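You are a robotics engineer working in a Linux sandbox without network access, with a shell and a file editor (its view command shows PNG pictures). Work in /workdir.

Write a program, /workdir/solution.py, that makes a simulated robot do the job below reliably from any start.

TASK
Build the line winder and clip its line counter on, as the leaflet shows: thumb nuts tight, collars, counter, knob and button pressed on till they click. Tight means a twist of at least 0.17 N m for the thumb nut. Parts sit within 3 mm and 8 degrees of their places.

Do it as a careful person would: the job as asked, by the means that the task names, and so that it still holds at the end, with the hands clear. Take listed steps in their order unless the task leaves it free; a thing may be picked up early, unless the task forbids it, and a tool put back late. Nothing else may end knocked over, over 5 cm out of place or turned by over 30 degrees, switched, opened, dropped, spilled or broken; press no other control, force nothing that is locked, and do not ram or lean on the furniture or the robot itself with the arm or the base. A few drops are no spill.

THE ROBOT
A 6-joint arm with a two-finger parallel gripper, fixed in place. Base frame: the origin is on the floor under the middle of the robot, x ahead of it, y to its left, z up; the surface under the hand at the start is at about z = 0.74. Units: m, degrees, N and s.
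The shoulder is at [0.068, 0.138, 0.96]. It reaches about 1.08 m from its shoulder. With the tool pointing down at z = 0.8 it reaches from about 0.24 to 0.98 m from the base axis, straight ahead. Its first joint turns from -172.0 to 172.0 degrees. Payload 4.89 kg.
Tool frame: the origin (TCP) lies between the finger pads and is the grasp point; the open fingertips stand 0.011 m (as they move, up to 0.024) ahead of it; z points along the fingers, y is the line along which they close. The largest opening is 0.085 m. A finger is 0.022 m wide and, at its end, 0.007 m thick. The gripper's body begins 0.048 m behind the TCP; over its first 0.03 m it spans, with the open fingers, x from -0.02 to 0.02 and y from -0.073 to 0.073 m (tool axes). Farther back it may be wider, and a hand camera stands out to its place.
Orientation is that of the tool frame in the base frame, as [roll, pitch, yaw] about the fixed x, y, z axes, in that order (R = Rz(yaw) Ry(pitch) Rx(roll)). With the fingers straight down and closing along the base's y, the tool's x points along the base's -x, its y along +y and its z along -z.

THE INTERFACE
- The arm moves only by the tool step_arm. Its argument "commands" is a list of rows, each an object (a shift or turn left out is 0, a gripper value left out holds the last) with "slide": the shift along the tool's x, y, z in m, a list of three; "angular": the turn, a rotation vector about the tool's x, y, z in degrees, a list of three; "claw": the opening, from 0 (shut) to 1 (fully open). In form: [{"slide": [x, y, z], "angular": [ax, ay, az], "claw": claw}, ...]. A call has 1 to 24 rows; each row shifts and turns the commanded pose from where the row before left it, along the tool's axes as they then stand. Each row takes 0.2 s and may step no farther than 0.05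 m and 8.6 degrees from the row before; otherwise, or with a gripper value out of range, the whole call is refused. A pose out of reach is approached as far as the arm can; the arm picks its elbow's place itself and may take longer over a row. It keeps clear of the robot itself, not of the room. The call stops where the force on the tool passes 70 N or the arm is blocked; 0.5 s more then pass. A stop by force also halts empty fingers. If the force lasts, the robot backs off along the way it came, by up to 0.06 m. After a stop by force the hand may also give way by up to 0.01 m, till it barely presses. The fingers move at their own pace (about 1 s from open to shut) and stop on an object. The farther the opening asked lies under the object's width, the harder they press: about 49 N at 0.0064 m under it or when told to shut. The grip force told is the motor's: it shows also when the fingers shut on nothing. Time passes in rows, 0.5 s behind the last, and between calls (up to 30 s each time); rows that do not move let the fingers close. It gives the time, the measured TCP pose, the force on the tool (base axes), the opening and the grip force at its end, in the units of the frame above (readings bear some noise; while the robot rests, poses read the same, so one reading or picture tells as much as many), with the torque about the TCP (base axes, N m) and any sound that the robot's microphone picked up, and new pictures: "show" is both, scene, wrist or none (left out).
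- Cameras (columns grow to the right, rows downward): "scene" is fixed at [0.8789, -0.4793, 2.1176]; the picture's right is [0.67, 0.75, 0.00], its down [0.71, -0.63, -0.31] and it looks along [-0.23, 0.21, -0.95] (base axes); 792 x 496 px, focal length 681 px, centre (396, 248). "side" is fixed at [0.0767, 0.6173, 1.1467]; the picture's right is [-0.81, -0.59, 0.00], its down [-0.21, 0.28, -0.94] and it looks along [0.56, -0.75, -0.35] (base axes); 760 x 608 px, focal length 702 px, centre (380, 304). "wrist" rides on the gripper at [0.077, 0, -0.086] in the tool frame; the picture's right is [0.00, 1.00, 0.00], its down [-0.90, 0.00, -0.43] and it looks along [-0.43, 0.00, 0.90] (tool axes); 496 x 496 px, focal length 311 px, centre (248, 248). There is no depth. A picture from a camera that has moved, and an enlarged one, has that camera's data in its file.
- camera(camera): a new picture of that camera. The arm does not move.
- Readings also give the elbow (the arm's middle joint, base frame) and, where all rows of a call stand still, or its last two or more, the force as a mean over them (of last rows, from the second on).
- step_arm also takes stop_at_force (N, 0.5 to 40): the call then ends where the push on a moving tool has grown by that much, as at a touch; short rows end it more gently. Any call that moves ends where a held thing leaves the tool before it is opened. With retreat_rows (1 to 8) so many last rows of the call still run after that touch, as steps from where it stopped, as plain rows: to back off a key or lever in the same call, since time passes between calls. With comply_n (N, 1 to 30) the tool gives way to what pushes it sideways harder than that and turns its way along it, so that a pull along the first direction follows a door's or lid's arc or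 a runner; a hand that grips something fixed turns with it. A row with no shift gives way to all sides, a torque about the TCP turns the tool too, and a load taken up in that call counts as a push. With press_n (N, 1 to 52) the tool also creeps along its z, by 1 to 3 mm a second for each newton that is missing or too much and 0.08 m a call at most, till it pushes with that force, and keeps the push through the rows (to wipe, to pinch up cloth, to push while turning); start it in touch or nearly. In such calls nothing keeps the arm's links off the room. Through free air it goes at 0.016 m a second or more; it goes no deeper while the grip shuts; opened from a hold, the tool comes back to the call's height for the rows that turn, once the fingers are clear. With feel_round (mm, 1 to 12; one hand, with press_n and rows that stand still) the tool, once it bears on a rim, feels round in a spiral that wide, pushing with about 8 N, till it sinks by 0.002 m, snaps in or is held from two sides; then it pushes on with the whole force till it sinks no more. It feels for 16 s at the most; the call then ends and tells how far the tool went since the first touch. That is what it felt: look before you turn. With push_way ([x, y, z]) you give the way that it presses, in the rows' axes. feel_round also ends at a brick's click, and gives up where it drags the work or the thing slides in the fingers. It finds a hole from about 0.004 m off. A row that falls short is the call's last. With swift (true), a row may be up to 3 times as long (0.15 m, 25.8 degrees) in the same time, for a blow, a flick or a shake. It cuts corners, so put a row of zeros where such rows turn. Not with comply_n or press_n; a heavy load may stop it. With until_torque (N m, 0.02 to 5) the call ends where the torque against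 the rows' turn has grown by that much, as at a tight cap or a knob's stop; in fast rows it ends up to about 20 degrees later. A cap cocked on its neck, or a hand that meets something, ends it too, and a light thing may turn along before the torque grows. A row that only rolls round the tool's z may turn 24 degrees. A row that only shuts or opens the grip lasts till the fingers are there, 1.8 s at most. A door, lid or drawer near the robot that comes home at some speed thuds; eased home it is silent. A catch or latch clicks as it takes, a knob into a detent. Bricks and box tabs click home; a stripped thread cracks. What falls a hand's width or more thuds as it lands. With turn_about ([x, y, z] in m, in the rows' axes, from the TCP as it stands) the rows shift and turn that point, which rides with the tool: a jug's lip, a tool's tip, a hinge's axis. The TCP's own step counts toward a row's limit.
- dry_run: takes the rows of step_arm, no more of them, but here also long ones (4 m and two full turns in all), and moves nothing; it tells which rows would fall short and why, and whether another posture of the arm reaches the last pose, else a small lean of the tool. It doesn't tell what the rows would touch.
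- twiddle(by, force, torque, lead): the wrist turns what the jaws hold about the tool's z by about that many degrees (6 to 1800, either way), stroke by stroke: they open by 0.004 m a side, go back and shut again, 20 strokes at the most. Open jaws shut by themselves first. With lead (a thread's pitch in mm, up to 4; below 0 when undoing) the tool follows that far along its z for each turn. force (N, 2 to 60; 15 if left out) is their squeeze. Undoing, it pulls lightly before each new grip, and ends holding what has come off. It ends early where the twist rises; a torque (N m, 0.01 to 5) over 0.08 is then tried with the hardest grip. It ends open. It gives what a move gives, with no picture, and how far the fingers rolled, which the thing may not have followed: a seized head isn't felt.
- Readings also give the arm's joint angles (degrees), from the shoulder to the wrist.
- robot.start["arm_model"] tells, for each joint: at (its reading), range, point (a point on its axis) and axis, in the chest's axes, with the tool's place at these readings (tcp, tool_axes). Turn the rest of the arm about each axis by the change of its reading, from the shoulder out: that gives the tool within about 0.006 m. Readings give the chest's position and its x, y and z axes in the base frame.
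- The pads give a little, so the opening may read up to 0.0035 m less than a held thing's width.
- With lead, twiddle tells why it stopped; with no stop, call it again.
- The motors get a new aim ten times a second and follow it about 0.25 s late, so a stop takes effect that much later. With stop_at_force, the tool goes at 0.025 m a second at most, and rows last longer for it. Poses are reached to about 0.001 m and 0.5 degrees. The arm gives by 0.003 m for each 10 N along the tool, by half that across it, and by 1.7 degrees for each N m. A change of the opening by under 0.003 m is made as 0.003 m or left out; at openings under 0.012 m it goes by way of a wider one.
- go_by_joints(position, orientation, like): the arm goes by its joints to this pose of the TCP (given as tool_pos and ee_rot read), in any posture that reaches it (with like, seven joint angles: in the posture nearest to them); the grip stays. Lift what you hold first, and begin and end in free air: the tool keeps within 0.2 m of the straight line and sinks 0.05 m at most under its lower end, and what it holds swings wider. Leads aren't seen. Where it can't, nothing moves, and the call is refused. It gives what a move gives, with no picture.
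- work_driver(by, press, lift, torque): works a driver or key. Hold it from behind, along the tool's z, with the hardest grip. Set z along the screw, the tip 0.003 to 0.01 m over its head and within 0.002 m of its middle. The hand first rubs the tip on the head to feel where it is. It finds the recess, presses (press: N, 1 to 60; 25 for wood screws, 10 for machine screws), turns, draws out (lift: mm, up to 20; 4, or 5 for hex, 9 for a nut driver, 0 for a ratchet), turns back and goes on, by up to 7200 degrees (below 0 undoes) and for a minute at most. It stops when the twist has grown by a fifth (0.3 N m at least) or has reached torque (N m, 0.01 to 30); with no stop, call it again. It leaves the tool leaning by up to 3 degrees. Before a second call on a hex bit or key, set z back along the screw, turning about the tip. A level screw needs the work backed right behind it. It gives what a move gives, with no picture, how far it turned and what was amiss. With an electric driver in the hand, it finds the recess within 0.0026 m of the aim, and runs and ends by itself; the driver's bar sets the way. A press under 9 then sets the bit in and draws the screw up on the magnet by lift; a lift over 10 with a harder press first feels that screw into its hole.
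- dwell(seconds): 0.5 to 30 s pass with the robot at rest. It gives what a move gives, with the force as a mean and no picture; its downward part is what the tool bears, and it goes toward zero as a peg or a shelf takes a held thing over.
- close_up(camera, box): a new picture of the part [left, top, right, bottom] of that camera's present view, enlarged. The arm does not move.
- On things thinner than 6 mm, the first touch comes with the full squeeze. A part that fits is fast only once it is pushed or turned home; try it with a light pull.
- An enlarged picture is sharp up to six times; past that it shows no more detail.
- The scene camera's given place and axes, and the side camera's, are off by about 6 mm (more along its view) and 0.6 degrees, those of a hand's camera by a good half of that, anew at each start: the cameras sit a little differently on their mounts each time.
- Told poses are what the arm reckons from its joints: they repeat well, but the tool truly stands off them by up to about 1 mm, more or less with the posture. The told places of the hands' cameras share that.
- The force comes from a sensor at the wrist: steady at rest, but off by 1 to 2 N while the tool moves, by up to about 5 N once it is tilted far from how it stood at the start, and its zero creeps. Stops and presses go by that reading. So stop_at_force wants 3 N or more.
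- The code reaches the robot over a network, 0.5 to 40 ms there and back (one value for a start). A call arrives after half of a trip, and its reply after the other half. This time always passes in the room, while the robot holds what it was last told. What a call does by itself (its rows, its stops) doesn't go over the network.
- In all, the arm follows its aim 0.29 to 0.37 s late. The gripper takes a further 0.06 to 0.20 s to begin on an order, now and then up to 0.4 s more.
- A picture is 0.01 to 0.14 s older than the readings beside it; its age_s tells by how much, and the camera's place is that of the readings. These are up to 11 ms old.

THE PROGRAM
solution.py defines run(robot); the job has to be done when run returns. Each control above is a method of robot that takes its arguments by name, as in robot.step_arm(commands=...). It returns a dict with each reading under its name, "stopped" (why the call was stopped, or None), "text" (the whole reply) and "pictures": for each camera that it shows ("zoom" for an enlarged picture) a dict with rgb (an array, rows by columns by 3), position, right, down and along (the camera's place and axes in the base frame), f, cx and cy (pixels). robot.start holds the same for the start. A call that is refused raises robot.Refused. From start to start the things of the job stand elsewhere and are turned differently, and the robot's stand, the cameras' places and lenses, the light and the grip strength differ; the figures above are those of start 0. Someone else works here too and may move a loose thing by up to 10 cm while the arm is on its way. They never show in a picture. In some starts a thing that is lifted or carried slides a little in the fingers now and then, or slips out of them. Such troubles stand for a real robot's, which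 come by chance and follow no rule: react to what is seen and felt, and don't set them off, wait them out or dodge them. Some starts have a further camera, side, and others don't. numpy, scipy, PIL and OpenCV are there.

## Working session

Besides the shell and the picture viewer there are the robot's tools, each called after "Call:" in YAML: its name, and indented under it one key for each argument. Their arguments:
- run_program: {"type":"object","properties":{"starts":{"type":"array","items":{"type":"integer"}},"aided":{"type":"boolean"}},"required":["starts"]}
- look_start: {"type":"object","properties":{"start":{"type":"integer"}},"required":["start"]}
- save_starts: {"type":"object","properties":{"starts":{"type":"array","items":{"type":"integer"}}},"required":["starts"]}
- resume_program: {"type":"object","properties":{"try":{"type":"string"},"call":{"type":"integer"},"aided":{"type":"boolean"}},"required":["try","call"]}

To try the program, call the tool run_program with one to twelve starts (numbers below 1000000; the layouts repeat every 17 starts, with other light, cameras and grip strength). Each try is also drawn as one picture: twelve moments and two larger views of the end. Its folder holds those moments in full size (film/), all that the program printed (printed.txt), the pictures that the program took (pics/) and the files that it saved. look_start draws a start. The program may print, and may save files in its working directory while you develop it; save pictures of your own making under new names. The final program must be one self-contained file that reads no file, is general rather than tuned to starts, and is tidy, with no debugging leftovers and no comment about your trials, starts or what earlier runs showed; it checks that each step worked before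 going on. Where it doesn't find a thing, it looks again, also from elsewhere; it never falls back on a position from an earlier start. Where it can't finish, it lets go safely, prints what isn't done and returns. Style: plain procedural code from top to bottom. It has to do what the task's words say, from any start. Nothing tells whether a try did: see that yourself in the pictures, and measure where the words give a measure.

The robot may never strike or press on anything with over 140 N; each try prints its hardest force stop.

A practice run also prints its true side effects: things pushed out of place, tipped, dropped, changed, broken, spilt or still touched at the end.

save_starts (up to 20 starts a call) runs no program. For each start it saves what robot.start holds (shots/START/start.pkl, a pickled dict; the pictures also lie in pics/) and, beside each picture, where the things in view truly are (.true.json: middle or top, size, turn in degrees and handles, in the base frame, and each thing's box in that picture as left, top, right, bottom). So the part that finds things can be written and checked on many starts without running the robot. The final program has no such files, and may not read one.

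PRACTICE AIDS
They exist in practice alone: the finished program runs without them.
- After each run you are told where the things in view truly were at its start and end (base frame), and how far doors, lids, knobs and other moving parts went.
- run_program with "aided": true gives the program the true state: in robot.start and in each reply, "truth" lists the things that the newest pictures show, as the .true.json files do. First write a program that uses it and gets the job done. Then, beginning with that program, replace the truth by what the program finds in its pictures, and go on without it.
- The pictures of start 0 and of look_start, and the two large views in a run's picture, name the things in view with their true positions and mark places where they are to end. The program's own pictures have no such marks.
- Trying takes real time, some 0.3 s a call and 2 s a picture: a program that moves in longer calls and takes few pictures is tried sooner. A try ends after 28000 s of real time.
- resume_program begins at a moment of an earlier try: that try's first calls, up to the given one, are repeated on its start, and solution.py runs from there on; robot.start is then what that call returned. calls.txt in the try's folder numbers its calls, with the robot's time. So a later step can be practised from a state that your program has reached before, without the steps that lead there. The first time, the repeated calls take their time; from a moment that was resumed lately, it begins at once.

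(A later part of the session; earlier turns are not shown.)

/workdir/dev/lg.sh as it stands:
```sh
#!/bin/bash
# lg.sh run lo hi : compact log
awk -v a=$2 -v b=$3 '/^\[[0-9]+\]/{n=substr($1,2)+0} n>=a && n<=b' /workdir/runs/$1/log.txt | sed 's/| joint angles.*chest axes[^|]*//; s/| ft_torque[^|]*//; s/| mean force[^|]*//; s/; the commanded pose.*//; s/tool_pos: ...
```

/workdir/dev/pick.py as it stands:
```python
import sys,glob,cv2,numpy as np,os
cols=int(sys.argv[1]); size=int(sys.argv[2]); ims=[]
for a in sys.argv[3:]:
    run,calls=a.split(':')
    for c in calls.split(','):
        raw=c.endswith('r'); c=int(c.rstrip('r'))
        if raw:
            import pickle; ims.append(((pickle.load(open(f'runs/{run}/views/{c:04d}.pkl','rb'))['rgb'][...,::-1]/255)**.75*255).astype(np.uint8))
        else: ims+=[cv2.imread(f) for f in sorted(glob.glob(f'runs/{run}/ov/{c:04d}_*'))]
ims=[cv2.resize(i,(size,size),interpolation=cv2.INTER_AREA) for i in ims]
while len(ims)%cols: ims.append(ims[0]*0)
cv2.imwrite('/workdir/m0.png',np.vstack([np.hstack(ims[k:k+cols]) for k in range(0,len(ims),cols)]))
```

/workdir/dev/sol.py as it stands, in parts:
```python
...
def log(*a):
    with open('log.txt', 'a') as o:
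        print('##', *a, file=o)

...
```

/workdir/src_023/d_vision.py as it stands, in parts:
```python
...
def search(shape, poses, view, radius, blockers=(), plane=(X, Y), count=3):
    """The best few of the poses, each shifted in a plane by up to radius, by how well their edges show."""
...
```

```bash
cd /workdir && ls runs/023_start87/views | head -60 | tr '\n' ' '; awk '{n=substr($1,2)+0} n>=53 && n<=191' runs/023_start87/say.txt | cut -c1-170; awk '{n=substr($1,2)+0} n>=908 && n<=960' runs/023_start87/say.txt | cut -c1-170; python3 dev/pick.py 3 496 023_start87:28r,35,70,77,132,150
```

```text
0002.pkl 0004.pkl 0011.pkl 0013.pkl 0015.pkl 0017.pkl 0019.pkl 0022.pkl 0024.pkl 0026.pkl 0028.pkl 0029.pkl 0030.pkl 0031.pkl 0032.pkl 0033.pkl 0034.pkl 0035.pkl 0037.pkl 0039.pkl 0040.pkl 0041.pkl 0042.pkl 0043.pkl 0045.pkl 0047.pkl 0048.pkl 0049.pkl 0052.pkl 0053.pkl 0057.pkl 0069.pkl 0070.pkl 0072.pkl 0074.pkl 0076.pkl 0077.pkl 0079.pkl 0081.pkl 0083.pkl 0085.pkl 0087.pkl 0089.pkl 0091.pkl 0093.pkl 0095.pkl 0097.pkl 0099.pkl 0101.pkl 0106.pkl 0109.pkl 0111.pkl 0113.pkl 0115.pkl 0117.pkl 0121.pkl 0125.pkl 0127.pkl 0129.pkl 0131.pkl [53] identify axle rack fit 0.84 [  54.6  -388.74    0.11] [-0.    0.03  0.03]
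[53] missing [] cpu 22
[57] locate axle upright fit 0.72 [-1.61 -0.79 -0.17] [-0.04 -0.05 -0.02]
[62] gripped axle upright 32.0 31.7 [-0.1  0.2  0.6] 37.0
[64] INJECT axle upright [ 54.8  152.07 160.01] [132.47 121.64   0.44]
[64] LOST axle upright time: 107.0 tool_pos: [0.4988, 0.4595, 0.8993] ee_rot: [179.7, -0.1, 130.1] force: [-0.1, 0.2, 0.3] ft_torque: [-0.04, -0.01, 0.02] grip_width: 0.0
[66] forget axle upright
[70] identify axle upright fit 0.81 [102.38 186.54   0.1 ] [ 0.1  -0.08 -3.39]
[74] as sighted axle upright fit 0.75 [102.64 186.79   0.67] [ 0.23 -0.29 -3.48]
[77] identify axle upright fit 0.69 [102.38 186.44   0.08] [ 0.01 -0.02 -3.35]
[81] as sighted axle upright fit 0.76 [103.17 186.79  -0.2 ] [ 0.31 -0.31 -3.47]
[83] comb axle upright fit 0.49 [-94.84  22.75  28.92] [-73.53  73.23 -66.7 ]
[87] as sighted axle upright fit 0.17 [-94.99  24.06  30.03] [-73.92  73.65 -66.98]
[87] made out axle upright fit 0.30 [ 16.97  63.1  118.51] [ 80.99  45.31 -42.21]
[91] as sighted axle upright fit 0.18 [-83.85 113.91  29.42] [   3.98  140.72 -110.75]
[91] made out axle upright fit 0.30 [-103.01  117.17   95.34] [   0.59 -176.59   -1.24]
[93] comb axle upright fit 0.46 [-124.89  236.95   61.97] [-103.14   97.43   44.22]
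[97] as sighted axle upright fit 0.17 [-124.91  239.38   61.67] [-100.53   99.1    43.93]
[97] made out axle upright fit 0.36 [-140.67  259.2    75.26] [ 123.26 -127.42   15.55]
[101] as sighted axle upright fit 0.14 [-143.62  274.31   74.38] [101.08  34.8  105.57]
[101] made out axle upright fit 0.29 [-146.48  279.63   80.64] [-121.4   117.57   -6.47]
[106] comb axle upright fit 0.41 [-52.5  -54.18  65.18] [105.84 117.54 -72.72]
[111] as sighted axle upright fit 0.08 [-53.18 -54.35  65.51] [104.77 117.66 -72.59]
[111] made out axle upright fit 0.21 [ -99.89 -135.36   76.76] [173.54  -5.    -5.94]
[115] as sighted axle upright fit 0.25 [ 91.2  129.21  78.83] [32.64 84.54 20.12]
[115] made out axle upright fit 0.32 [115.24 157.92  83.27] [  9.15 178.96  -5.35]
[117] comb axle upright fit 0.44 [-105.24  276.61   60.52] [-104.52  -97.05  -13.33]
[125] as sighted axle upright fit 0.18 [-104.57  277.03   60.34] [-104.36  -96.65  -13.89]
[125] made out axle upright fit 0.31 [-123.28  225.43   88.91] [-164.03   22.36   68.  ]
[129] as sighted axle upright fit 0.13 [-43.11 291.6   76.6 ] [ 22.84 -84.7  -28.32]
[129] made out axle upright fit 0.33 [-138.7   272.94   68.83] [-121.06  118.13    0.2 ]
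[132] identify axle upright fit 0.75 [102.8  186.66   0.16] [ 0.01 -0.02 -3.4 ]
[136] as sighted axle upright fit 0.77 [103.41 186.66  -0.74] [ 0.28 -0.24 -3.42]
[139] identify axle upright fit 0.52 [103.18 186.22   0.05] [ 0.04 -0.16 -3.6 ]
[143] as sighted axle upright fit 0.77 [103.4  186.89  -0.68] [ 0.26 -0.36 -3.45]
[146] identify axle upright fit 0.15 [105.13 196.67   0.15] [ 0.   -0.   -7.46]
[150] as sighted axle upright fit 0.21 [103.95 197.03   1.05] [ 0.02  0.77 -7.24]
[150] made out axle upright fit 0.27 [103.95 197.03   1.05] [ 0.02  0.77 -7.24]
[164] identify axle upright fit 0.25 [124.54 211.63  55.08] [ -16.59 -131.78   31.19]
[170] as sighted axle upright fit 0.12 [126.19 210.3   54.78] [ -15.64 -132.55   31.78]
[170] made out axle upright fit 0.33 [ 73.41 180.04  73.1 ] [  9.25 129.92   3.74]
[191] STUCK axle upright Stuck('the axle upright was not found') 
[908] seated line guide fit 0.97 [ 0.16 -0.46 -0.4 ] [-0.32 -0.05  0.12]
[908] DONE line guide 1633.7 cpu 409
[911] locate speed knob fit 0.28 [ 4.83 -4.31  0.01] [ 0.  0. -0.]
[911] forget speed knob
[918] comb speed knob fit 0.51 [-84.09 133.02  26.45] [-165.3    68.4    -0.02]
[922] as sighted speed knob fit 0.15 [-84.56 131.83  26.29] [-165.42   68.47   -0.07]
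[922] made out speed knob fit 0.40 [-102.16  135.93   18.84] [-36.97  56.69 -58.26]
[924] comb speed knob fit 0.62 [-15.98 257.03  16.7 ] [ 74.68 -60.74  64.61]
[928] as sighted speed knob fit 0.35 [-14.51 259.75  16.51] [ 77.41 -58.66  67.45]
[932] as sighted speed knob fit 0.21 [-11.09 268.25  17.42] [-58.67 -76.46 -72.9 ]
[932] made out speed knob fit 0.42 [-12.23 266.44  20.14] [-18.23 -28.2  108.73]
[935] comb speed knob fit 0.50 [81.48 -7.99 20.58] [122.     8.57 121.86]
[939] as sighted speed knob fit 0.11 [84.66 -7.78 20.74] [122.36  10.31 122.96]
[939] made out speed knob fit 0.17 [84.66 -7.78 20.74] [122.36  10.31 122.96]
[941] comb speed knob fit 0.78 [ -6.51 256.78  16.46] [ 69.78 -58.32  65.43]
[945] as sighted speed knob fit 0.27 [ -9.69 259.08  15.29] [ 67.49 -58.95  63.83]
[950] identify speed knob fit 0.21 [-67.22 -33.31  26.48] [166.02 -68.83  -0.55]
[951] identify speed knob fit 0.23 [ -65.05 -154.24   16.48] [-166.01   68.75    0.44]
[957] as sighted speed knob fit 0.15 [ -65.   -153.04   16.46] [-166.23   68.74    1.01]
[957]    ways up [(95, 0.59), (47, 0.52)]
[957] made out speed knob fit 0.55 [ -74.51 -162.59   24.27] [-59.7   15.    23.64]
```

View /workdir/m0.png

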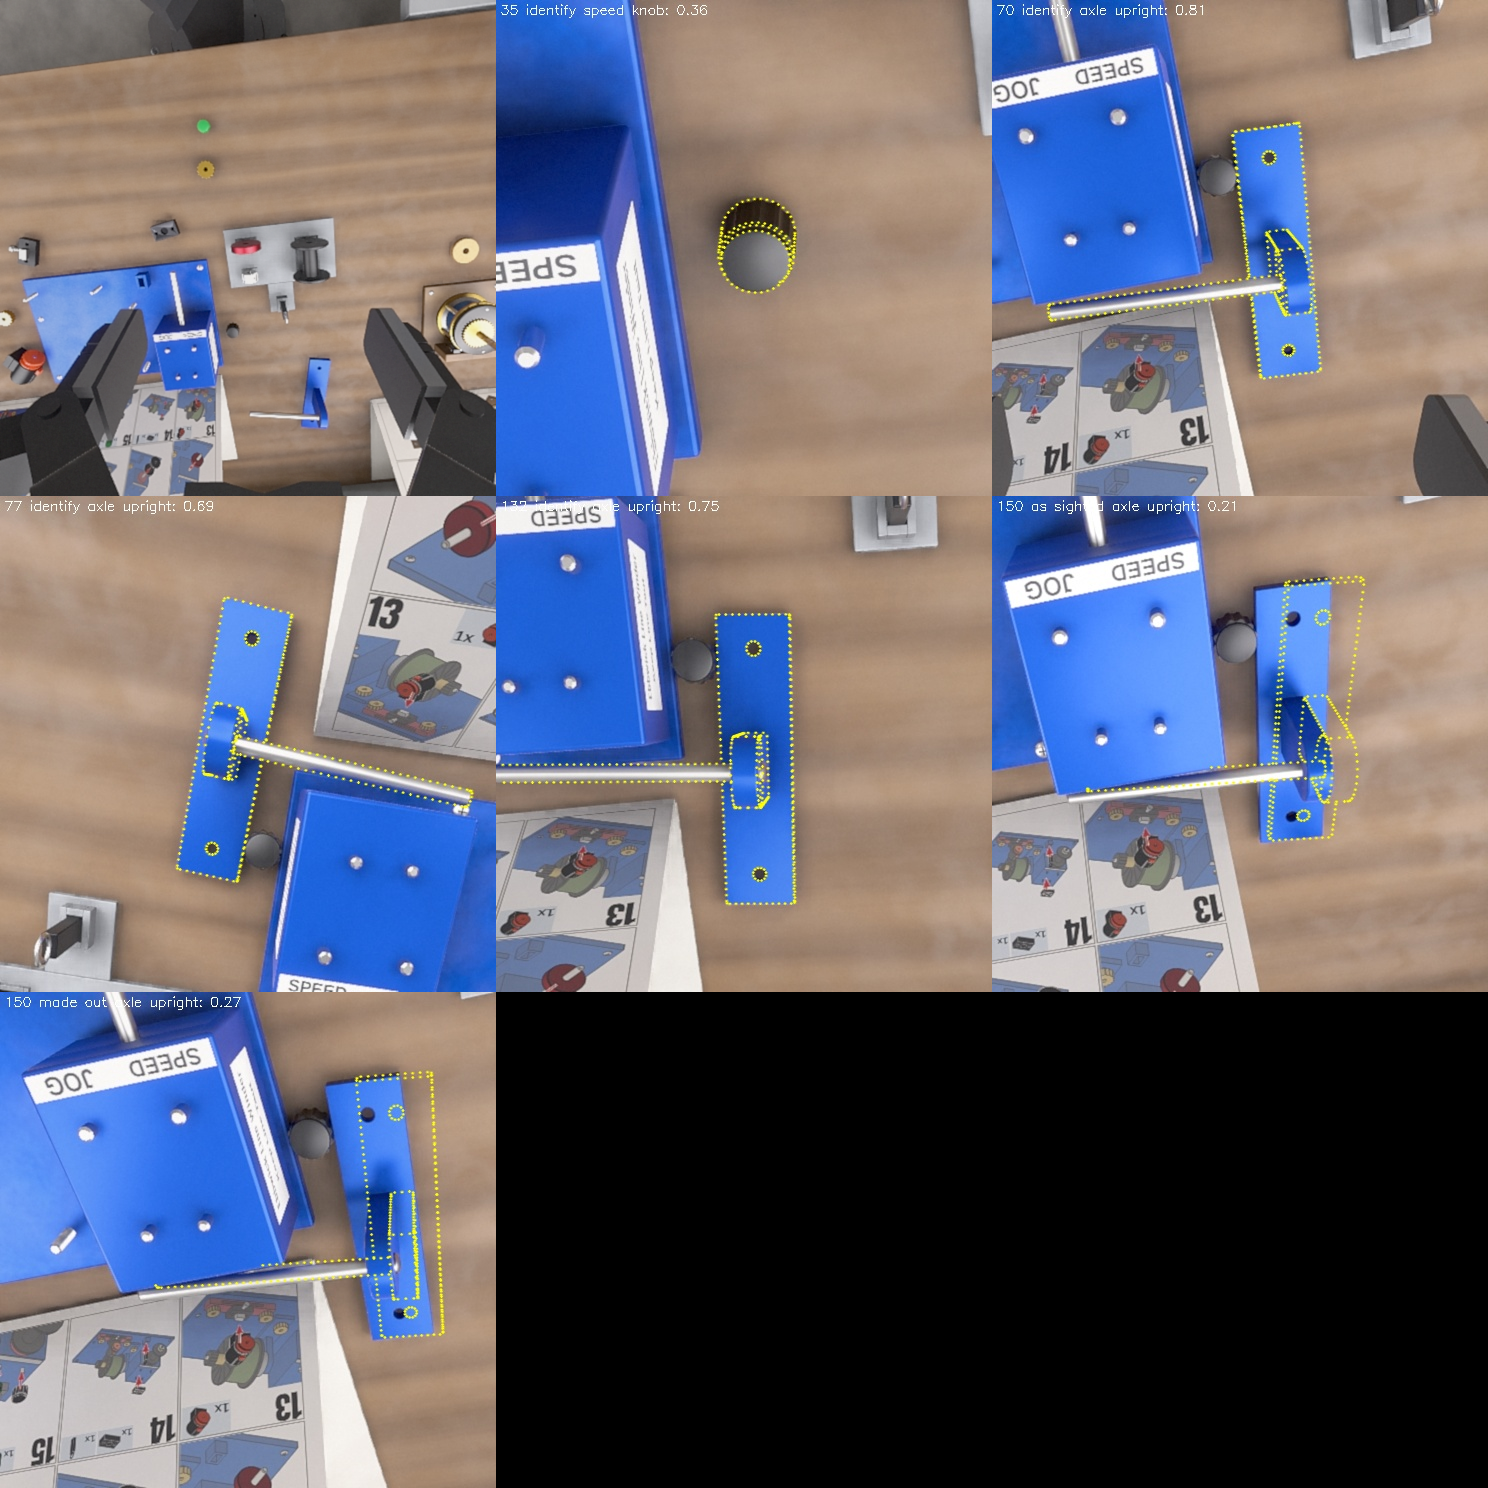

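```bash
cd /workdir && awk '{n=substr($1,2)+0} n>=939 && n<=1030' runs/023_start88/say.txt | cut -c1-170; python3 dev/pick.py 3 496 023_start88:975,997,1000,1001,1002,1003,1010
```

```text
[939] STUCK brass spacer Stuck('the brass spacer was not found') 
[948] locate axle collar fit 0.00 [0. 0. 0.] [-0. -0. -0.]
[948] forget axle collar
[956] identify axle collar fit 0.15 [ -14.31 -564.42   13.31] [ 0.01  0.01 69.95]
[961] as sighted axle collar fit 0.28 [ -15.93 -565.55   13.  ] [ 0.03  0.02 71.23]
[961] made out axle collar fit 0.54 [ -19.12 -565.39   16.56] [ 2.9   1.91 87.88]
[964] identify axle collar fit 0.09 [ -10.45 -551.42   13.3 ] [ 0.02  0.01 63.45]
[965] identify axle collar fit 0.00 [ 203.21 -351.86   13.28] [  -0.01    0.   -150.13]
[967] comb axle collar fit 0.54 [  -4.74 -463.02   19.03] [ -0.23   0.23 -85.11]
[971] as sighted axle collar fit 0.38 [  -5.01 -463.97   19.26] [ -0.17   0.17 -81.21]
[971] made out axle collar fit 0.60 [   7.15 -464.52   15.93] [-3.01 -2.89 91.1 ]
[975] as sighted axle collar fit 0.48 [  13.97 -464.17   12.91] [ 84.78 -34.99 -35.17]
[975] made out axle collar fit 0.86 [  13.51 -462.82   18.7 ] [0.14 0.02 0.02]
[978] locate axle collar fit 0.83 [-0.48  0.31  0.02] [ 0.    0.   -0.21]
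[981] gripped axle collar 26.4 26.8 [ 0.4 -0.6  1.3] 40.4
[983] INJECT axle collar [  32.26 -224.1    63.94] [  61.13 -169.13    0.25]
[983] LOST axle collar time: 1629.9 tool_pos: [0.7136, 0.2128, 0.8035] ee_rot: [-179.9, -0.2, -95.3] force: [0.5, -1.0, -0.2] ft_torque: [0.18, 0.05, 0.02] grip_width: 0.
[985] forget axle collar
[989] identify axle collar fit 0.33 [ -41.17 -283.38    6.96] [ 86.13 -35.41 -35.13]
[991] identify axle collar fit 0.01 [ 222.98 -281.63   13.28] [ -0.     0.   -19.74]
[992] identify axle collar fit 0.00 [ 217.99 -319.93    6.92] [ 85.1  -34.92 -35.38]
[997] as sighted axle collar fit 0.70 [ -41.78 -283.53    6.86] [ 85.85 -34.65 -35.29]
[997] made out axle collar fit 0.76 [ -41.78 -283.53    6.86] [ 85.85 -34.65 -35.29]
[1000] locate axle collar fit 0.70 [-0.38 -0.25  0.04] [-0.03  0.02  0.91]
[1005] forget axle collar
[1010] as sighted axle collar fit 0.69 [ -41.91 -283.68    6.91] [ 85.7  -33.46 -34.65]
[1010] made out axle collar fit 0.75 [ -41.91 -283.68    6.91] [ 85.7  -33.46 -34.65]
[1013] identify axle collar fit 0.43 [ -41.8  -283.9     6.97] [ 84.09 -34.99 -35.29]
[1014] identify axle collar fit 0.02 [ 37.01 -97.19  16.94] [ 84.96 -34.54 -35.7 ]
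[1018] as sighted axle collar fit 0.71 [ -42.07 -283.55    7.14] [ 84.28 -34.92 -35.62]
[1018] made out axle collar fit 0.77 [ -42.07 -283.55    7.14] [ 84.28 -34.92 -35.62]
[1021] identify axle collar fit 0.41 [ -41.46 -284.13    6.96] [ 84.38 -35.56 -34.65]
[1022] identify axle collar fit 0.09 [ 25.49 -96.2   23.31] [  0.01  -0.01 -92.27]
[1026] as sighted axle collar fit 0.68 [ -42.   -283.55    7.15] [ 84.22 -35.24 -35.19]
[1026] made out axle collar fit 0.74 [ -42.   -283.55    7.15] [ 84.22 -35.24 -35.19]
[1028] comb axle collar fit 0.77 [  -5.93 -462.28   18.99] [ 2.    2.05 90.96]
```

View /workdir/m0.png

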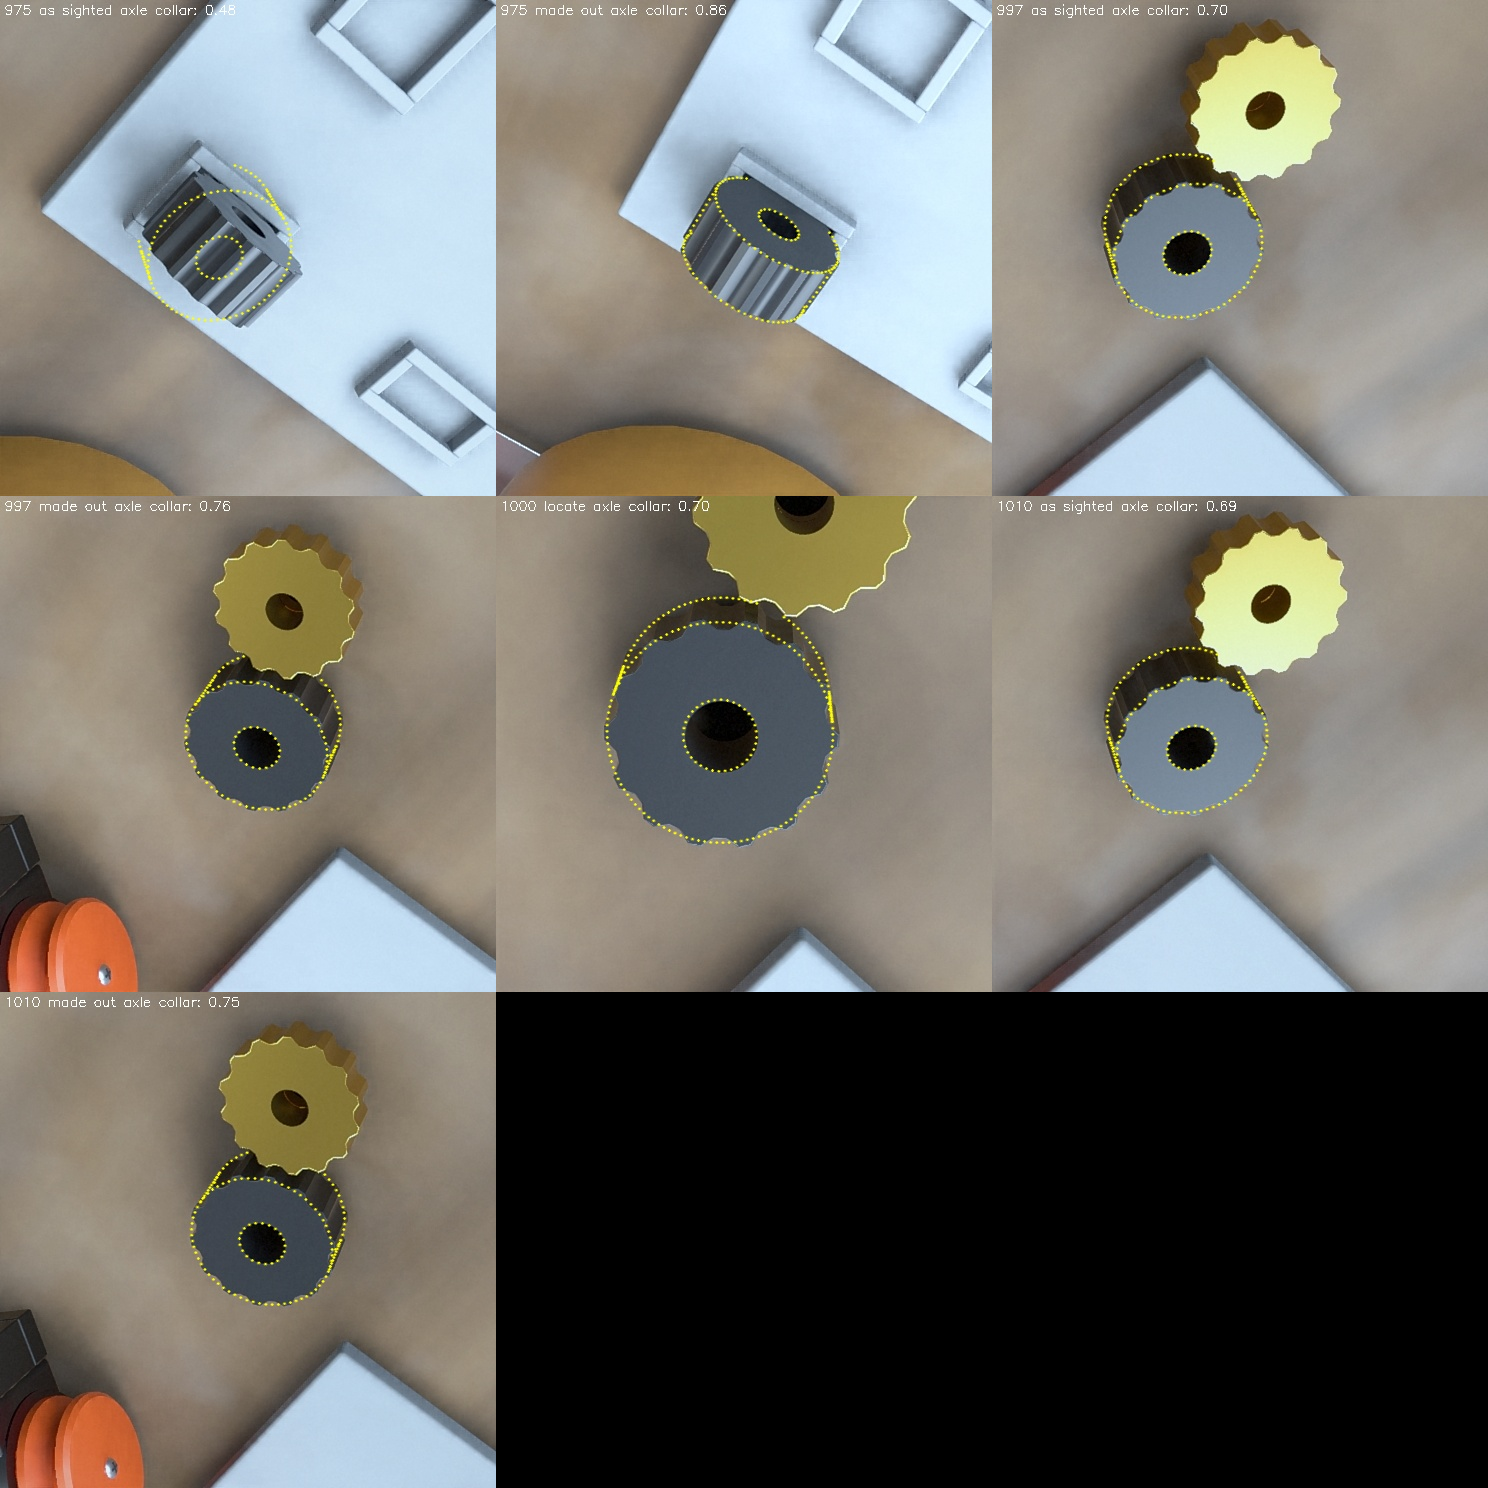

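```bash
cd /workdir && dev/lg.sh 023_start88 938 950 220; dev/lg.sh 023_start88 998 1005 220; python3 dev/pick.py 3 496 023_start88:948,240,268
```

```text
[938] s{ 12}    time: 1560.6 | [0.0941, 0.1864, 1.0386] | [179.7, -10.7, 57.8] | force: [0.0, -0.3, 0.8] | w: 0.0852 | gf: 0.1 
[939] camera {'camera': 'wrist'}
## STUCK brass spacer Stuck('the brass spacer was not found') 
[940] s{ 1}    time: 1561.5 | [0.0942, 0.1864, 1.0386] | [179.9, -10.7, 57.7] | force: [0.2, -0.5, 0.6] | w: 0.0852 | gf: 0.0 
[941] s{ 1}    time: 1564.5 | [0.0943, 0.1864, 1.0386] | [179.9, -10.7, 57.7] | force: [0.3, -0.6, 0.7] | w: 0.0335 | gf: 0.0 
[942] s{ 24}    time: 1565.8 | [0.114, 0.2125, 1.0284] | [176.6, -9.4, 73.9] | force: [-0.4, -1.1, 0.4] | w: 0.0335 | gf: 0.0 
[943] s{ 9}    time: 1566.8 | [0.1093, 0.1834, 1.0168] | [176.6, -9.4, 75.1] | force: [0.3, 0.0, 0.6] | w: 0.0335 | gf: 0.0 
[944] s{ 24}    time: 1567.6 | [0.1108, 0.1832, 1.0166] | [176.6, -9.4, 75.1] | force: [0.0, -0.6, 0.3] | w: 0.0335 | gf: 0.1 
[945] s{ 16}    time: 1568.5 | [0.1108, 0.1832, 1.0166] | [176.6, -9.4, 75.1] | force: [-0.1, -0.6, 0.6] | w: 0.0335 | gf: 0.1 
[946] s{ 24}    time: 1569.3 | [0.1108, 0.1832, 1.0166] | [176.6, -9.4, 75.1] | force: [0.0, -0.7, 0.8] | w: 0.0335 | gf: 0.1 
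[947] s{ 16}    time: 1570.1 | [0.1108, 0.1832, 1.0166] | [176.6, -9.4, 75.1] | force: [0.1, -0.7, 0.4] | w: 0.0335 | gf: 0.1 
[948] close_up {'camera': 'wrist', 'box': [412, 121, 496, 205]}
## locate axle collar fit 0.00 [0. 0. 0.] [-0. -0. -0.]
## forget axle collar
[949] s{ 1}    time: 1571.8 | [0.111, 0.1833, 1.0168] | [176.6, -9.4, 75.0] | force: [1.6, -0.2, 0.9] | w: 0.0852 | gf: 0.0 
[950] s{ 24}    time: 1573.3 | [0.1518, 0.2271, 1.0129] | [174.1, -6.3, 95.7] | force: [0.0, -0.5, 0.8] | w: 0.0852 | gf: 0.0 

[998] s{ 1}    time: 1645.3 | [0.7023, 0.1742, 0.8736] | [179.9, 9.3, 178.7] | force: [-0.3, -1.2, 0.1] | w: 0.0345 | gf: 0.0 
[999] s{ 2}    time: 1646.5 | [0.727, 0.1175, 0.8529] | [-180.0, -0.7, 178.7] | force: [0.1, 0.1, 0.6] | w: 0.0345 | gf: 0.1 
[1000] close_up {'camera': 'wrist', 'box': [198, 147, 294, 243]}
## locate axle collar fit 0.70 [-0.38 -0.25  0.04] [-0.03  0.02  0.91]
[1001] s{ 7}    time: 1648.7 | [0.6675, 0.1365, 0.7975] | [179.9, 43.8, 151.2] | force: [-0.9, -1.2, 0.8] | w: 0.0345 | gf: 0.1 
[1002] s{ 1}    time: 1649.5 | [0.6798, 0.1307, 0.7827] | [179.8, 43.8, 151.2] | force: [-1.4, -0.8, 0.1] | w: 0.0345 | gf: 0.1 
[1003] s{ 1}    time: 1650.3 | [0.6796, 0.1308, 0.7837] | [179.9, 43.8, 151.2] | force: [-1.5, -0.8, -0.1] | w: 0.0345 | gf: 0.0 
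[1004] s{ 5, 'stop_at_force': 7}    time: 1652.3 | [0.6945, 0.1226, 0.7675] | [180.0, 43.6, 151.6] | force: [-0.1, -2.9, 1.1] | w: 0.0345 | gf: 0.1 | stopped in row 5: the force on the tool changed by as much as was aske
[1005] s{ 1}    time: 1653.1 | [0.668, 0.1368, 0.797] | [-179.9, 44.0, 151.3] | force: [-1.2, -0.7, 0.1] | w: 0.0345 | gf: 0.0 
## forget axle collar
```

View /workdir/m0.png

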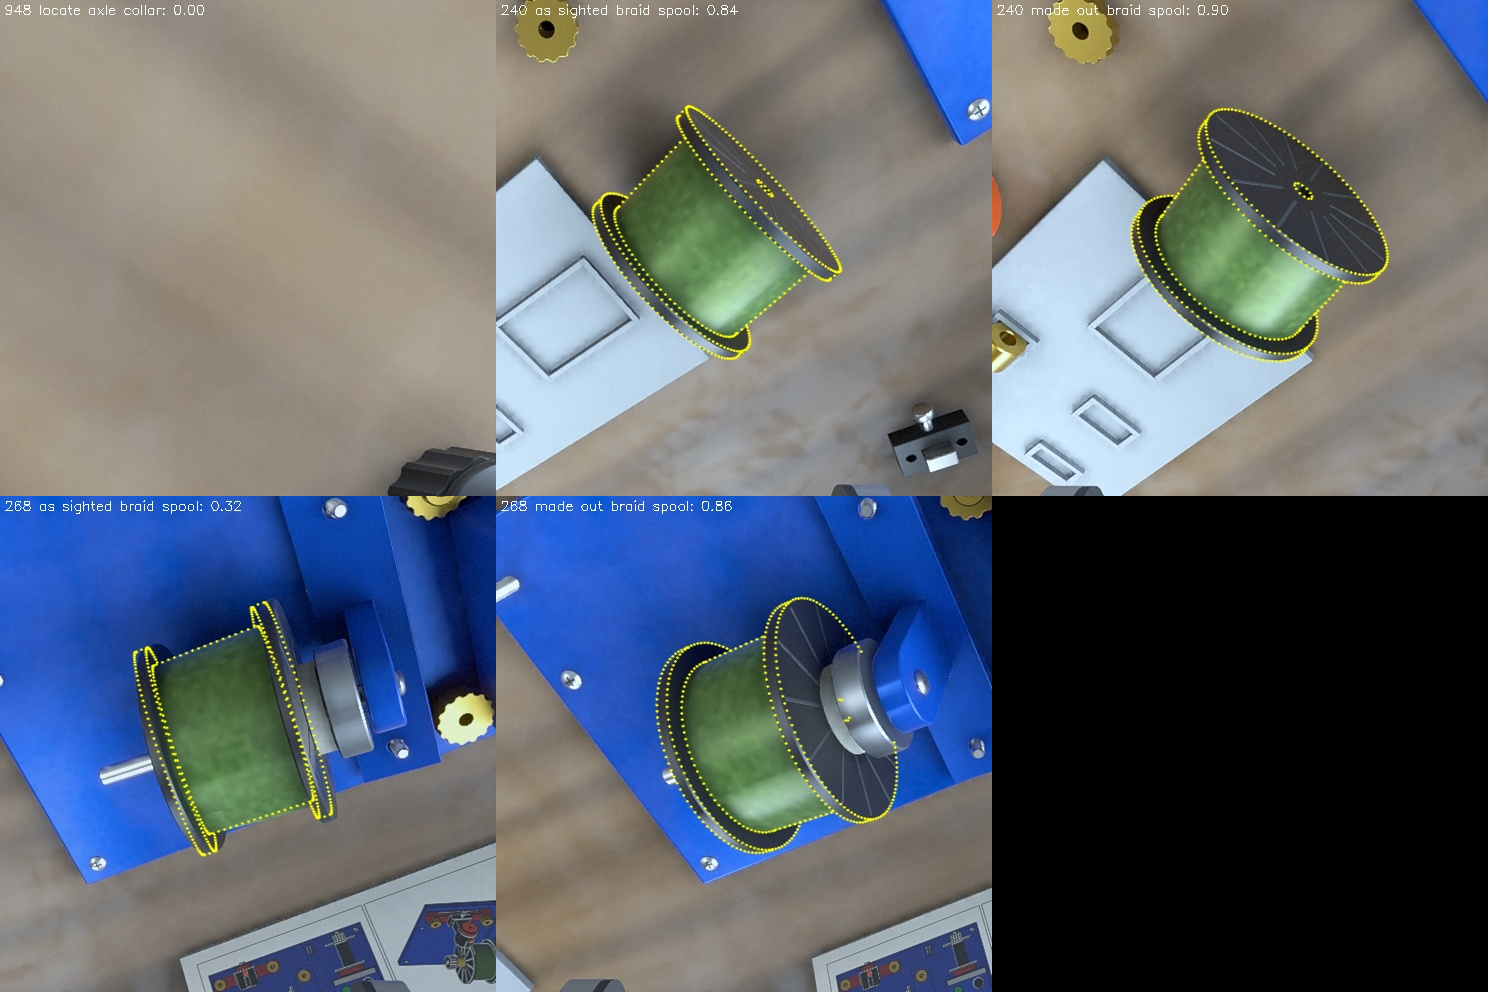

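```bash
cd /workdir && grep -A1 -E "^\[(938|942|943|944|950)\]" runs/023_start88/log.txt | cut -c1-900; grep -c "short" runs/0{18,20,21,23}_*/log.txt | grep -v ":0"; grep -h -o -E "\| [a-z][^|]*" runs/02[0-3]_*/log.txt | grep -v -E "^\| (tool_pos|ee_rot|force|ft_torque|grip_width|grasp_force|joint angles|elbow|chest|mean force)" | sed 's/[0-9.]\+/N/g' | sort | uniq -c | sort -rn | head -20
```

```text
[938] step_arm {'commands': 12}
    time: 1560.6 | tool_pos: [0.0941, 0.1864, 1.0386] | ee_rot: [179.7, -10.7, 57.8] | force: [0.0, -0.3, 0.8] | ft_torque: [0.09, -0.01, 0.0] | grip_width: 0.0852 | grasp_force: 0.1 | joint angles: [22.4, -68.9, 0.0, 136.7, 76.7, 84.0, 145.1] | elbow: [-0.309, -0.144, 1.113] | joints allow a turn about the tool's z of: [30.0, -30.0] | chest position: [-0.0001, 0.0001, 0.9601] | chest axes: [[1.0, 0.0, 0.0], [0.0, 1.0, -0.0001], [0.0, 0.0001, 1.0]]
--
[942] step_arm {'commands': 24}
    time: 1565.8 | tool_pos: [0.114, 0.2125, 1.0284] | ee_rot: [176.6, -9.4, 73.9] | force: [-0.4, -1.1, 0.4] | ft_torque: [0.17, -0.06, 0.01] | grip_width: 0.0335 | grasp_force: 0.0 | joint angles: [33.1, -58.5, 0.0, 138.4, 89.3, 86.5, 139.8] | elbow: [-0.2471, -0.1921, 1.1819] | out of reach, approached as far as the arm can: row 3 (row 3: the arm would meet the robot's body; short by 0.008 m and 2.0 degrees) | joints allow a turn about the tool's z of: [30.0, -310.0] | chest position: [-0.0001, 0.0, 0.9601] | chest axes: [[1.0, 0.0, 0.0], [0.0, 1.0, 0.0], [0.0, 0.0, 1.0]]
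[943] step_arm {'commands': 9}
    time: 1566.8 | tool_pos: [0.1093, 0.1834, 1.0168] | ee_rot: [176.6, -9.4, 75.1] | force: [0.3, 0.0, 0.6] | ft_torque: [0.03, 0.04, 0.02] | grip_width: 0.0335 | grasp_force: 0.0 | joint angles: [17.9, -69.6, 0.0, 139.8, 78.3, 84.0, 123.5] | elbow: [-0.3211, -0.1159, 1.108] | out of reach, approached as far as the arm can: row 2 (row 2: the arm would meet the robot's body; short by 0.015 m and 0.0 degrees) | joints allow a turn about the tool's z of: [50.0, 0.0] | chest position: [-0.0001, 0.0, 0.9601] | chest axes: [[1.0, -0.0001, 0.0], [0.0001, 1.0, 0.0001], [0.0, -0.0001, 1.0]]
[944] step_arm {'commands': 24}
    time: 1567.6 | tool_pos: [0.1108, 0.1832, 1.0166] | ee_rot: [176.6, -9.4, 75.1] | force: [0.0, -0.6, 0.3] | ft_torque: [0.11, -0.01, 0.02] | grip_width: 0.0335 | grasp_force: 0.1 | joint angles: [17.4, -69.4, 0.0, 139.7, 78.2, 84.0, 123.1] | elbow: [-0.322, -0.113, 1.1088] | out of reach, approached as far as the arm can: row 1 (row 1: the arm would meet the robot's body; short by 0.019 m and 1.0 degrees) | joints allow a turn about the tool's z of: [50.0, 0.0] | chest position: [-0.0001, 0.0, 0.9601] | chest axes: [[1.0, 0.0, 0.0], [0.0, 1.0, 0.0], [0.0, 0.0, 1.0]]
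--
[950] step_arm {'commands': 24}
    time: 1573.3 | tool_pos: [0.1518, 0.2271, 1.0129] | ee_rot: [174.1, -6.3, 95.7] | force: [0.0, -0.5, 0.8] | ft_torque: [0.08, -0.02, 0.02] | grip_width: 0.0852 | grasp_force: 0.0 | joint angles: [31.1, -50.7, 0.0, 139.4, 96.7, 86.9, 115.9] | elbow: [-0.2252, -0.1642, 1.229] | out of reach, approached as far as the arm can: row 4 (row 4: the arm would meet the robot's body; short by 0.03 m and 5.0 degrees) | joints allow a turn about the tool's z of: [60.0, 0.0] | chest position: [0.0, 0.0, 0.9601] | chest axes: [[1.0, 0.0, 0.0], [0.0, 1.0, 0.0], [0.0, 0.0, 1.0]]
runs/021_start80/log.txt:3
runs/021_start81/log.txt:6
runs/021_start84/log.txt:2
runs/023_start86/log.txt:7
runs/023_start87/log.txt:19
runs/023_start88/log.txt:51
runs/023_start89/log.txt:5
  18868 | joints allow a turn about the tool's z of: [N, -N] 
    870 | stopped in row N: the force on the tool changed by as much as was asked; the commanded pose now lies on the row's line, as far along as the tool got
    304 | stops so far: N, the hardest at N N
    127 | stopped in row N: the torque grew by the amount asked; the commanded pose is now the measured one
     91 | out of reach, approached as far as the arm can: row N (row N: the arm would meet the robot's body; short by N m and N degrees) 
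     87 | heard: snap
     41 | stopped in row N: the held thing left the tool; the commanded pose is now the measured one
     33 | joints allow a turn about the tool's z of: [N, N] 
     15 | heard: thud
     11 | stops so far: N, the hardest at N N 
      5 | heard: snap 
      4 | heard: thud 
      2 | stopped in row N: the force on the tool passed its limit at N N (the readings are from after the stop); the commanded pose is now the measured one
      2 | out of reach, approached as far as the arm can: row N (row N: the arm can't take that pose from this posture; short by N m and N degrees) 
      1 | heard: thud, thud, thud, thud
      1 | heard: thud, thud
```

```bash
cd /workdir && grep -h "out of reach" runs/0*/log.txt | python3 -c "
import sys,re,numpy as np
seen=set()
for l in sys.stdin:
    p=eval(re.search(r'tool_pos: (\[.*?\])',l)[1]); r=eval(re.search(r'ee_rot: (\[.*?\])',l)[1]); j=eval(re.search(r'joint angles: (\[.*?\])',l)[1])
    k=(round(p[0],2),round(p[1],2))
    if k in seen: continue
    seen.add(k); print(p,r,j,re.search(r'\(row \d+: (.{22})',l)[1])
"; python3 - <<'E'
import re,glob,numpy as np
# nearest approaches in good runs
P=[]
for f in glob.glob('/workdir/runs/020_*/log.txt'):
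    for l in open(f):
        m=re.search(r'tool_pos: (\[.*?\]).*joint angles: (\[.*?\])',l)
        if m: P.append(eval(m[1])+eval(m[2]))
P=np.array(P); r=np.hypot(P[:,0],P[:,1]); 
np.set_printoptions(precision=3,suppress=True,linewidth=150)
print(P[np.argsort(r)[:400:25]])
E
grep -B1 "passed its limit" runs/02[0-3]_*/log.txt | cut -c1-260
```

```text
[0.2625, 0.3556, 1.0547] [174.2, -7.3, 94.9] [39.6, -18.7, 0.0, 121.2, 111.4, 87.4, 125.3] the arm would meet the
[0.2814, 0.3326, 1.069] [-179.9, 9.4, -138.4] [36.2, -20.5, 0.0, 120.3, 109.2, 89.2, -5.2] the arm would meet the
[0.2392, 0.3483, 1.0683] [177.8, -2.4, 121.4] [41.5, -18.3, 0.0, 116.8, 101.0, 88.0, 100.2] the arm would meet the
[0.3073, -0.4224, 0.7702] [-179.8, 45.1, 105.1] [-75.7, 46.2, 0.0, 145.4, 236.6, 89.6, -0.6] the arm would meet the
[0.2222, 0.3815, 1.0477] [177.4, -8.0, 87.5] [46.1, -17.1, 0.0, 120.8, 111.3, 86.7, 139.0] the arm would meet the
[0.2212, 0.3932, 1.0421] [175.1, -10.4, 91.8] [47.1, -16.9, 0.0, 122.6, 116.6, 86.2, 136.1] the arm would meet the
[0.1852, 0.2345, 1.009] [175.0, -7.3, 81.4] [28.7, -45.5, 0.0, 139.1, 102.0, 87.2, 127.8] the arm would meet the
[0.2592, 0.3535, 1.0565] [173.2, 4.1, 175.3] [40.1, -18.5, 0.0, 120.3, 109.5, 88.0, 44.7] the arm would meet the
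[0.2445, 0.3594, 1.0532] [176.2, -5.5, 97.1] [42.0, -18.0, 0.0, 120.0, 108.2, 87.7, 125.1] the arm would meet the
[0.137, 0.1562, 1.0388] [178.2, -10.4, 44.2] [-4.8, -75.1, 0.0, 135.6, 68.7, 83.3, 131.6] the arm would meet the
[0.1819, 0.2229, 0.9823] [172.5, -1.0, 115.2] [28.9, -46.1, 0.0, 142.8, 104.3, 89.5, 93.8] the arm would meet the
[0.2228, 0.3595, 1.003] [177.4, -6.4, 74.8] [45.2, -17.3, 0.0, 127.4, 116.9, 89.1, 150.6] the arm would meet the
[0.2137, 0.2499, 0.9518] [176.9, -1.4, 124.2] [29.6, -31.8, 0.0, 141.6, 112.8, 88.3, 85.6] the arm would meet the
[0.1269, 0.1604, 1.0359] [179.8, -10.1, 42.4] [-3.4, -75.6, 0.0, 135.6, 67.2, 82.9, 134.6] the arm would meet the
[0.2009, 0.3911, 1.0533] [176.7, -6.5, 100.4] [49.6, -16.5, 0.0, 119.2, 109.3, 87.1, 129.5] the arm would meet the
[0.114, 0.2125, 1.0284] [176.6, -9.4, 73.9] [33.1, -58.5, 0.0, 138.4, 89.3, 86.5, 139.8] the arm would meet the
[0.1093, 0.1834, 1.0168] [176.6, -9.4, 75.1] [17.9, -69.6, 0.0, 139.8, 78.3, 84.0, 123.5] the arm would meet the
[0.1518, 0.2271, 1.0129] [174.1, -6.3, 95.7] [31.1, -50.7, 0.0, 139.4, 96.7, 86.9, 115.9] the arm would meet the
[0.1626, 0.1795, 1.0126] [173.9, -7.2, 96.4] [8.0, -63.5, 0.0, 140.1, 82.9, 83.0, 92.4] the arm would meet the
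[0.1196, 0.4159, 1.0506] [176.7, -6.5, 108.4] [61.7, -15.7, 0.0, 119.0, 110.2, 87.5, 133.7] the arm would meet the
[0.1049, 0.2078, 1.0217] [175.9, -8.7, 81.4] [33.0, -60.5, 0.0, 139.4, 87.8, 86.3, 132.3] the arm would meet the
[0.1062, 0.1912, 1.006] [174.7, -8.7, 89.9] [22.5, -68.0, 0.0, 141.6, 81.9, 84.1, 113.4] the arm would meet the
[0.1422, 0.234, 0.9718] [174.1, -6.4, 115.0] [31.1, -50.2, 0.0, 145.0, 101.4, 84.3, 96.7] the arm would meet the
[0.1576, 0.2372, 0.9587] [173.8, -5.5, 122.2] [29.5, -46.8, 0.0, 146.0, 105.2, 84.2, 88.0] the arm would meet the
[0.2151, 0.2266, 1.0064] [175.5, 8.1, 170.7] [27.6, -41.9, 0.0, 138.8, 106.1, 91.2, 36.5] the arm would meet the
[0.1879, 0.1666, 1.0958] [165.9, 12.8, 169.7] [-22.4, -72.7, 0.0, 128.3, 65.1, 73.5, -12.4] the arm can't take tha
[0.0972, 0.1839, 1.0286] [176.2, -9.4, 79.1] [20.2, -69.7, 0.0, 138.0, 76.4, 83.9, 121.9] the arm would meet the
[0.197, 0.2465, 1.0398] [180.0, -10.3, 54.6] [28.0, -43.5, 0.0, 134.4, 100.2, 85.4, 153.9] the arm would meet the
[[   0.238    0.234    0.802   25.8     -4.6      0.     154.5    149.8     90.1    130.6  ]
 [   0.281    0.268    0.767   27.8     11.4      0.     148.2    159.8     90.      -2.4  ]
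 [   0.435    0.025    0.817  -16.9      4.3      0.     141.5    145.6     90.1    -16.8  ]
 [   0.285    0.362    0.767   39.8     18.5      0.     136.1    154.8     90.      -5.2  ]
 [   0.471    0.025    0.848  -15.6      4.1      0.     134.5    138.4     89.9    -15.5  ]
 [   0.48     0.001    0.791  -18.5     13.9      0.     136.1    150.1     89.8     -3.5  ]
 [   0.421    0.239    0.802   15.3     13.6      0.     133.7    147.3     89.7    -38.4  ]
 [   0.369    0.329    0.802   29.6     15.5      0.     130.7    146.1     90.      -0.6  ]
 [   0.405    0.298    0.799   23.9     16.3      0.     130.2    146.7     90.1    -21.1  ]
 [   0.333    0.382    0.777   38.      21.       0.     128.6    149.4     90.2     -7.   ]
 [   0.387    0.332    0.766   28.8     22.3      0.     129.5    151.6     90.1     -1.1  ]
 [   0.499   -0.106    0.798  -30.9     16.       0.     130.9    147.1     90.    -120.3  ]
 [   0.5     -0.107    0.796  -30.9     16.4      0.     130.7    147.1     90.    -121.6  ]
 [   0.446    0.268    0.811   18.1     16.       0.     127.6    143.6     89.9    -26.8  ]
 [   0.499   -0.161    0.812  -36.8     15.6      0.     127.9    143.7     89.9    -36.7  ]
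 [   0.421    0.314    0.796   25.1     19.3      0.     125.4    143.2     90.7    -19.9  ]]
runs/021_start80/log.txt-[765] step_arm {'commands': 24}
runs/021_start80/log.txt:    time: 1173.2 | tool_pos: [0.6221, 0.1995, 0.8215] | ee_rot: [162.3, 5.6, 143.0] | force: [6.1, -4.3, -3.5] | ft_torque: [-0.33, -0.13, -0.23] | grip_width: 0.0241 | grasp_force: 42.2 | joint angles: [2.3, 25.4, 0.0, 119.2, 160.2, 7
runs/021_start80/log.txt:## STUCK thumb nut 3 Stuck('the arm was stopped on its way: stopped in row 20: the force on the tool passed its limit at 75 N (the readings are from after the stop); the commanded pose is now the measured one') 
--
runs/021_start80/log.txt-[1114] step_arm {'commands': 10}
runs/021_start80/log.txt:    time: 1860.8 | tool_pos: [0.2195, 0.6924, 0.8631] | ee_rot: [153.3, -1.1, -89.7] | force: [-3.1, -2.4, 2.0] | ft_torque: [0.02, 0.06, -0.06] | grip_width: 0.0241 | grasp_force: 0.1 | joint angles: [58.6, 42.1, 0.0, 73.4, 99.9, 68.1
runs/021_start80/log.txt:## STUCK tool block Stuck('the arm was stopped on its way: stopped in row 8: the force on the tool passed its limit at 102 N (the readings are from after the stop); the commanded pose is now the measured one') 
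```

```bash
cd /workdir && python3 - <<'E'
import re,glob,numpy as np,cv2
P=[];B=[]
for f in glob.glob('/workdir/runs/0[12]*/log.txt'):
    for l in open(f):
        m=re.search(r'tool_pos: (\[.*?\]).*joint angles: (\[.*?\]) \| elbow: (\[.*?\])',l)
        if m: (B if 'out of reach' in l else P).append(eval(m[1])+eval(m[2])+eval(m[3]))
P=np.array(P);B=np.array(B)
im=np.full((700,900,3),255,np.uint8)
def xy(p): return int(450+p[3]*4.5),int(350-p[4]*4)
for v in range(-80,81,20):
    cv2.line(im,(0,350-v*4),(900,350-v*4),(220,220,220));cv2.putText(im,str(v),(2,350-v*4),0,.4,(0,0,0))
    cv2.line(im,(int(450+v*4.5),0),(int(450+v*4.5),700),(220,220,220));cv2.putText(im,str(v),(int(450+v*4.5),690),0,.4,(0,0,0))
for p in P: cv2.circle(im,xy(p),1,(200,0,0),-1)
for p in B: cv2.circle(im,xy(p),3,(0,0,255),-1)
cv2.imwrite('m0.png',im)
E
```

```text
(no output)
```

View /workdir/m0.png

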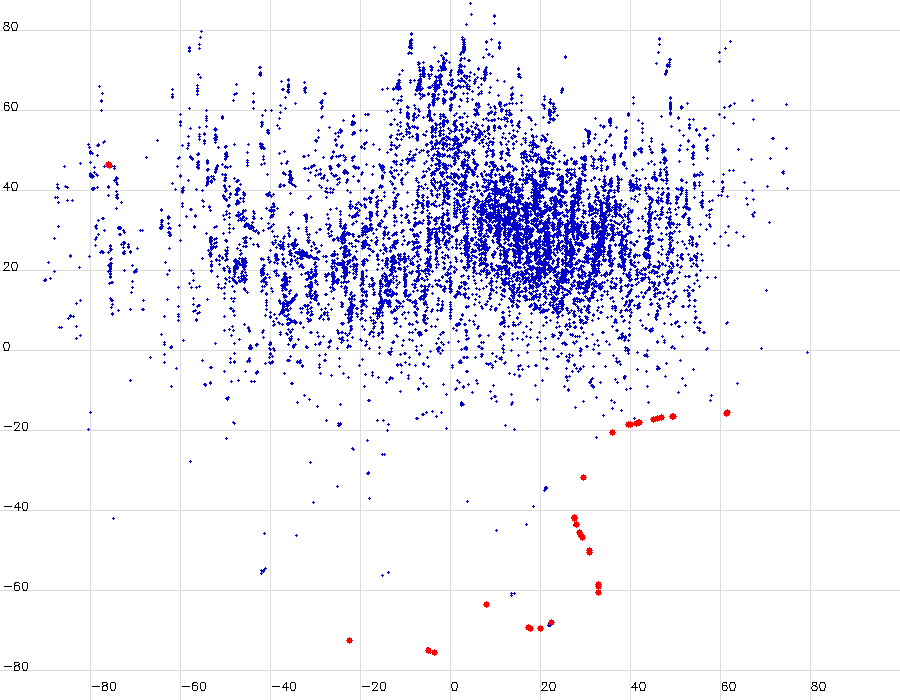

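```bash
cd /workdir && grep -A1 -E "^\[(1219|1220|1221|1222)\]" runs/023_start91/log.txt | grep -o "joint angles.*chest pos" | cut -c1-200; python3 dev/pick.py 3 496 023_start91:1211,1212,1204; cat dev/o10.py | head -40
```

```text
joint angles: [24.9, 65.4, 0.0, 35.8, 58.1, 104.8, -14.8] | elbow: [0.408, 0.169, 1.1369] | joints allow a turn about the tool's z of: [190.0, -160.0] | chest pos
joint angles: [25.6, 73.1, 0.0, 16.4, 46.4, 104.3, -14.3] | elbow: [0.4239, 0.1818, 1.0829] | joints allow a turn about the tool's z of: [190.0, -160.0] | chest pos
joint angles: [25.6, 73.4, 0.0, 15.8, 46.0, 104.3, -14.2] | elbow: [0.424, 0.1821, 1.0819] | joints allow a turn about the tool's z of: [190.0, -160.0] | chest pos
joint angles: [22.6, 45.4, 0.0, 65.7, 93.4, 97.2, -72.1] | elbow: [0.337, 0.1229, 1.2581] | joints allow a turn about the tool's z of: [240.0, -100.0] | chest pos
from lay import *
import time
for k in map(int,sys.argv[2:]):
    layout(k,int(sys.argv[1])); things['leaflet']=things['base']@shift(150,50,0)@turn(Y,28.6); out=[]; t0=time.time()
    for name,host,seat,way,run_in in STEPS:
        seat, way = things[host] @ seat, things[host][:3, :3] @ way
        t=time.time(); plan=plan_grip(name,seat,way,run_in)
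        if plan is None:
            at=np.round(carry(inv(things['base']),things[name][:3,3]))[:2]
            try:
                g,w,_=plan_aside(name); things[name]=shift(*free_places()[0])@turn(Z,50)@next(r for r in rests(name) if rest_pose(name,r,g,w,free_places()[0]) is not None)
                out.append(f"{name}: ASIDE w{w:.1f} tilt{tilt_of(name,things[name]):.0f} at{at} {plan_grip(name,seat,way,run_in) is not None}")
            except Stuck: out.append(f'{name} FAIL at{at}')
        else:
            g,w,pick,place=plan
            a,b=angle_between(pick[:3,2],-Z),angle_between(place[:3,2],-Z)
            if max(a,b)>1 or abs(w-PINCHES[kind_of(name)][0][2])>.1: out.append(f"{name} {a:.0f}/{b:.0f} w{w}")
        if time.time()-t>3: out.append(f'({name} {time.time()-t:.0f}s)')
        things[name]=seat
    print(k,f'{time.time()-t0:.0f}s','; '.join(out),flush=True)
```

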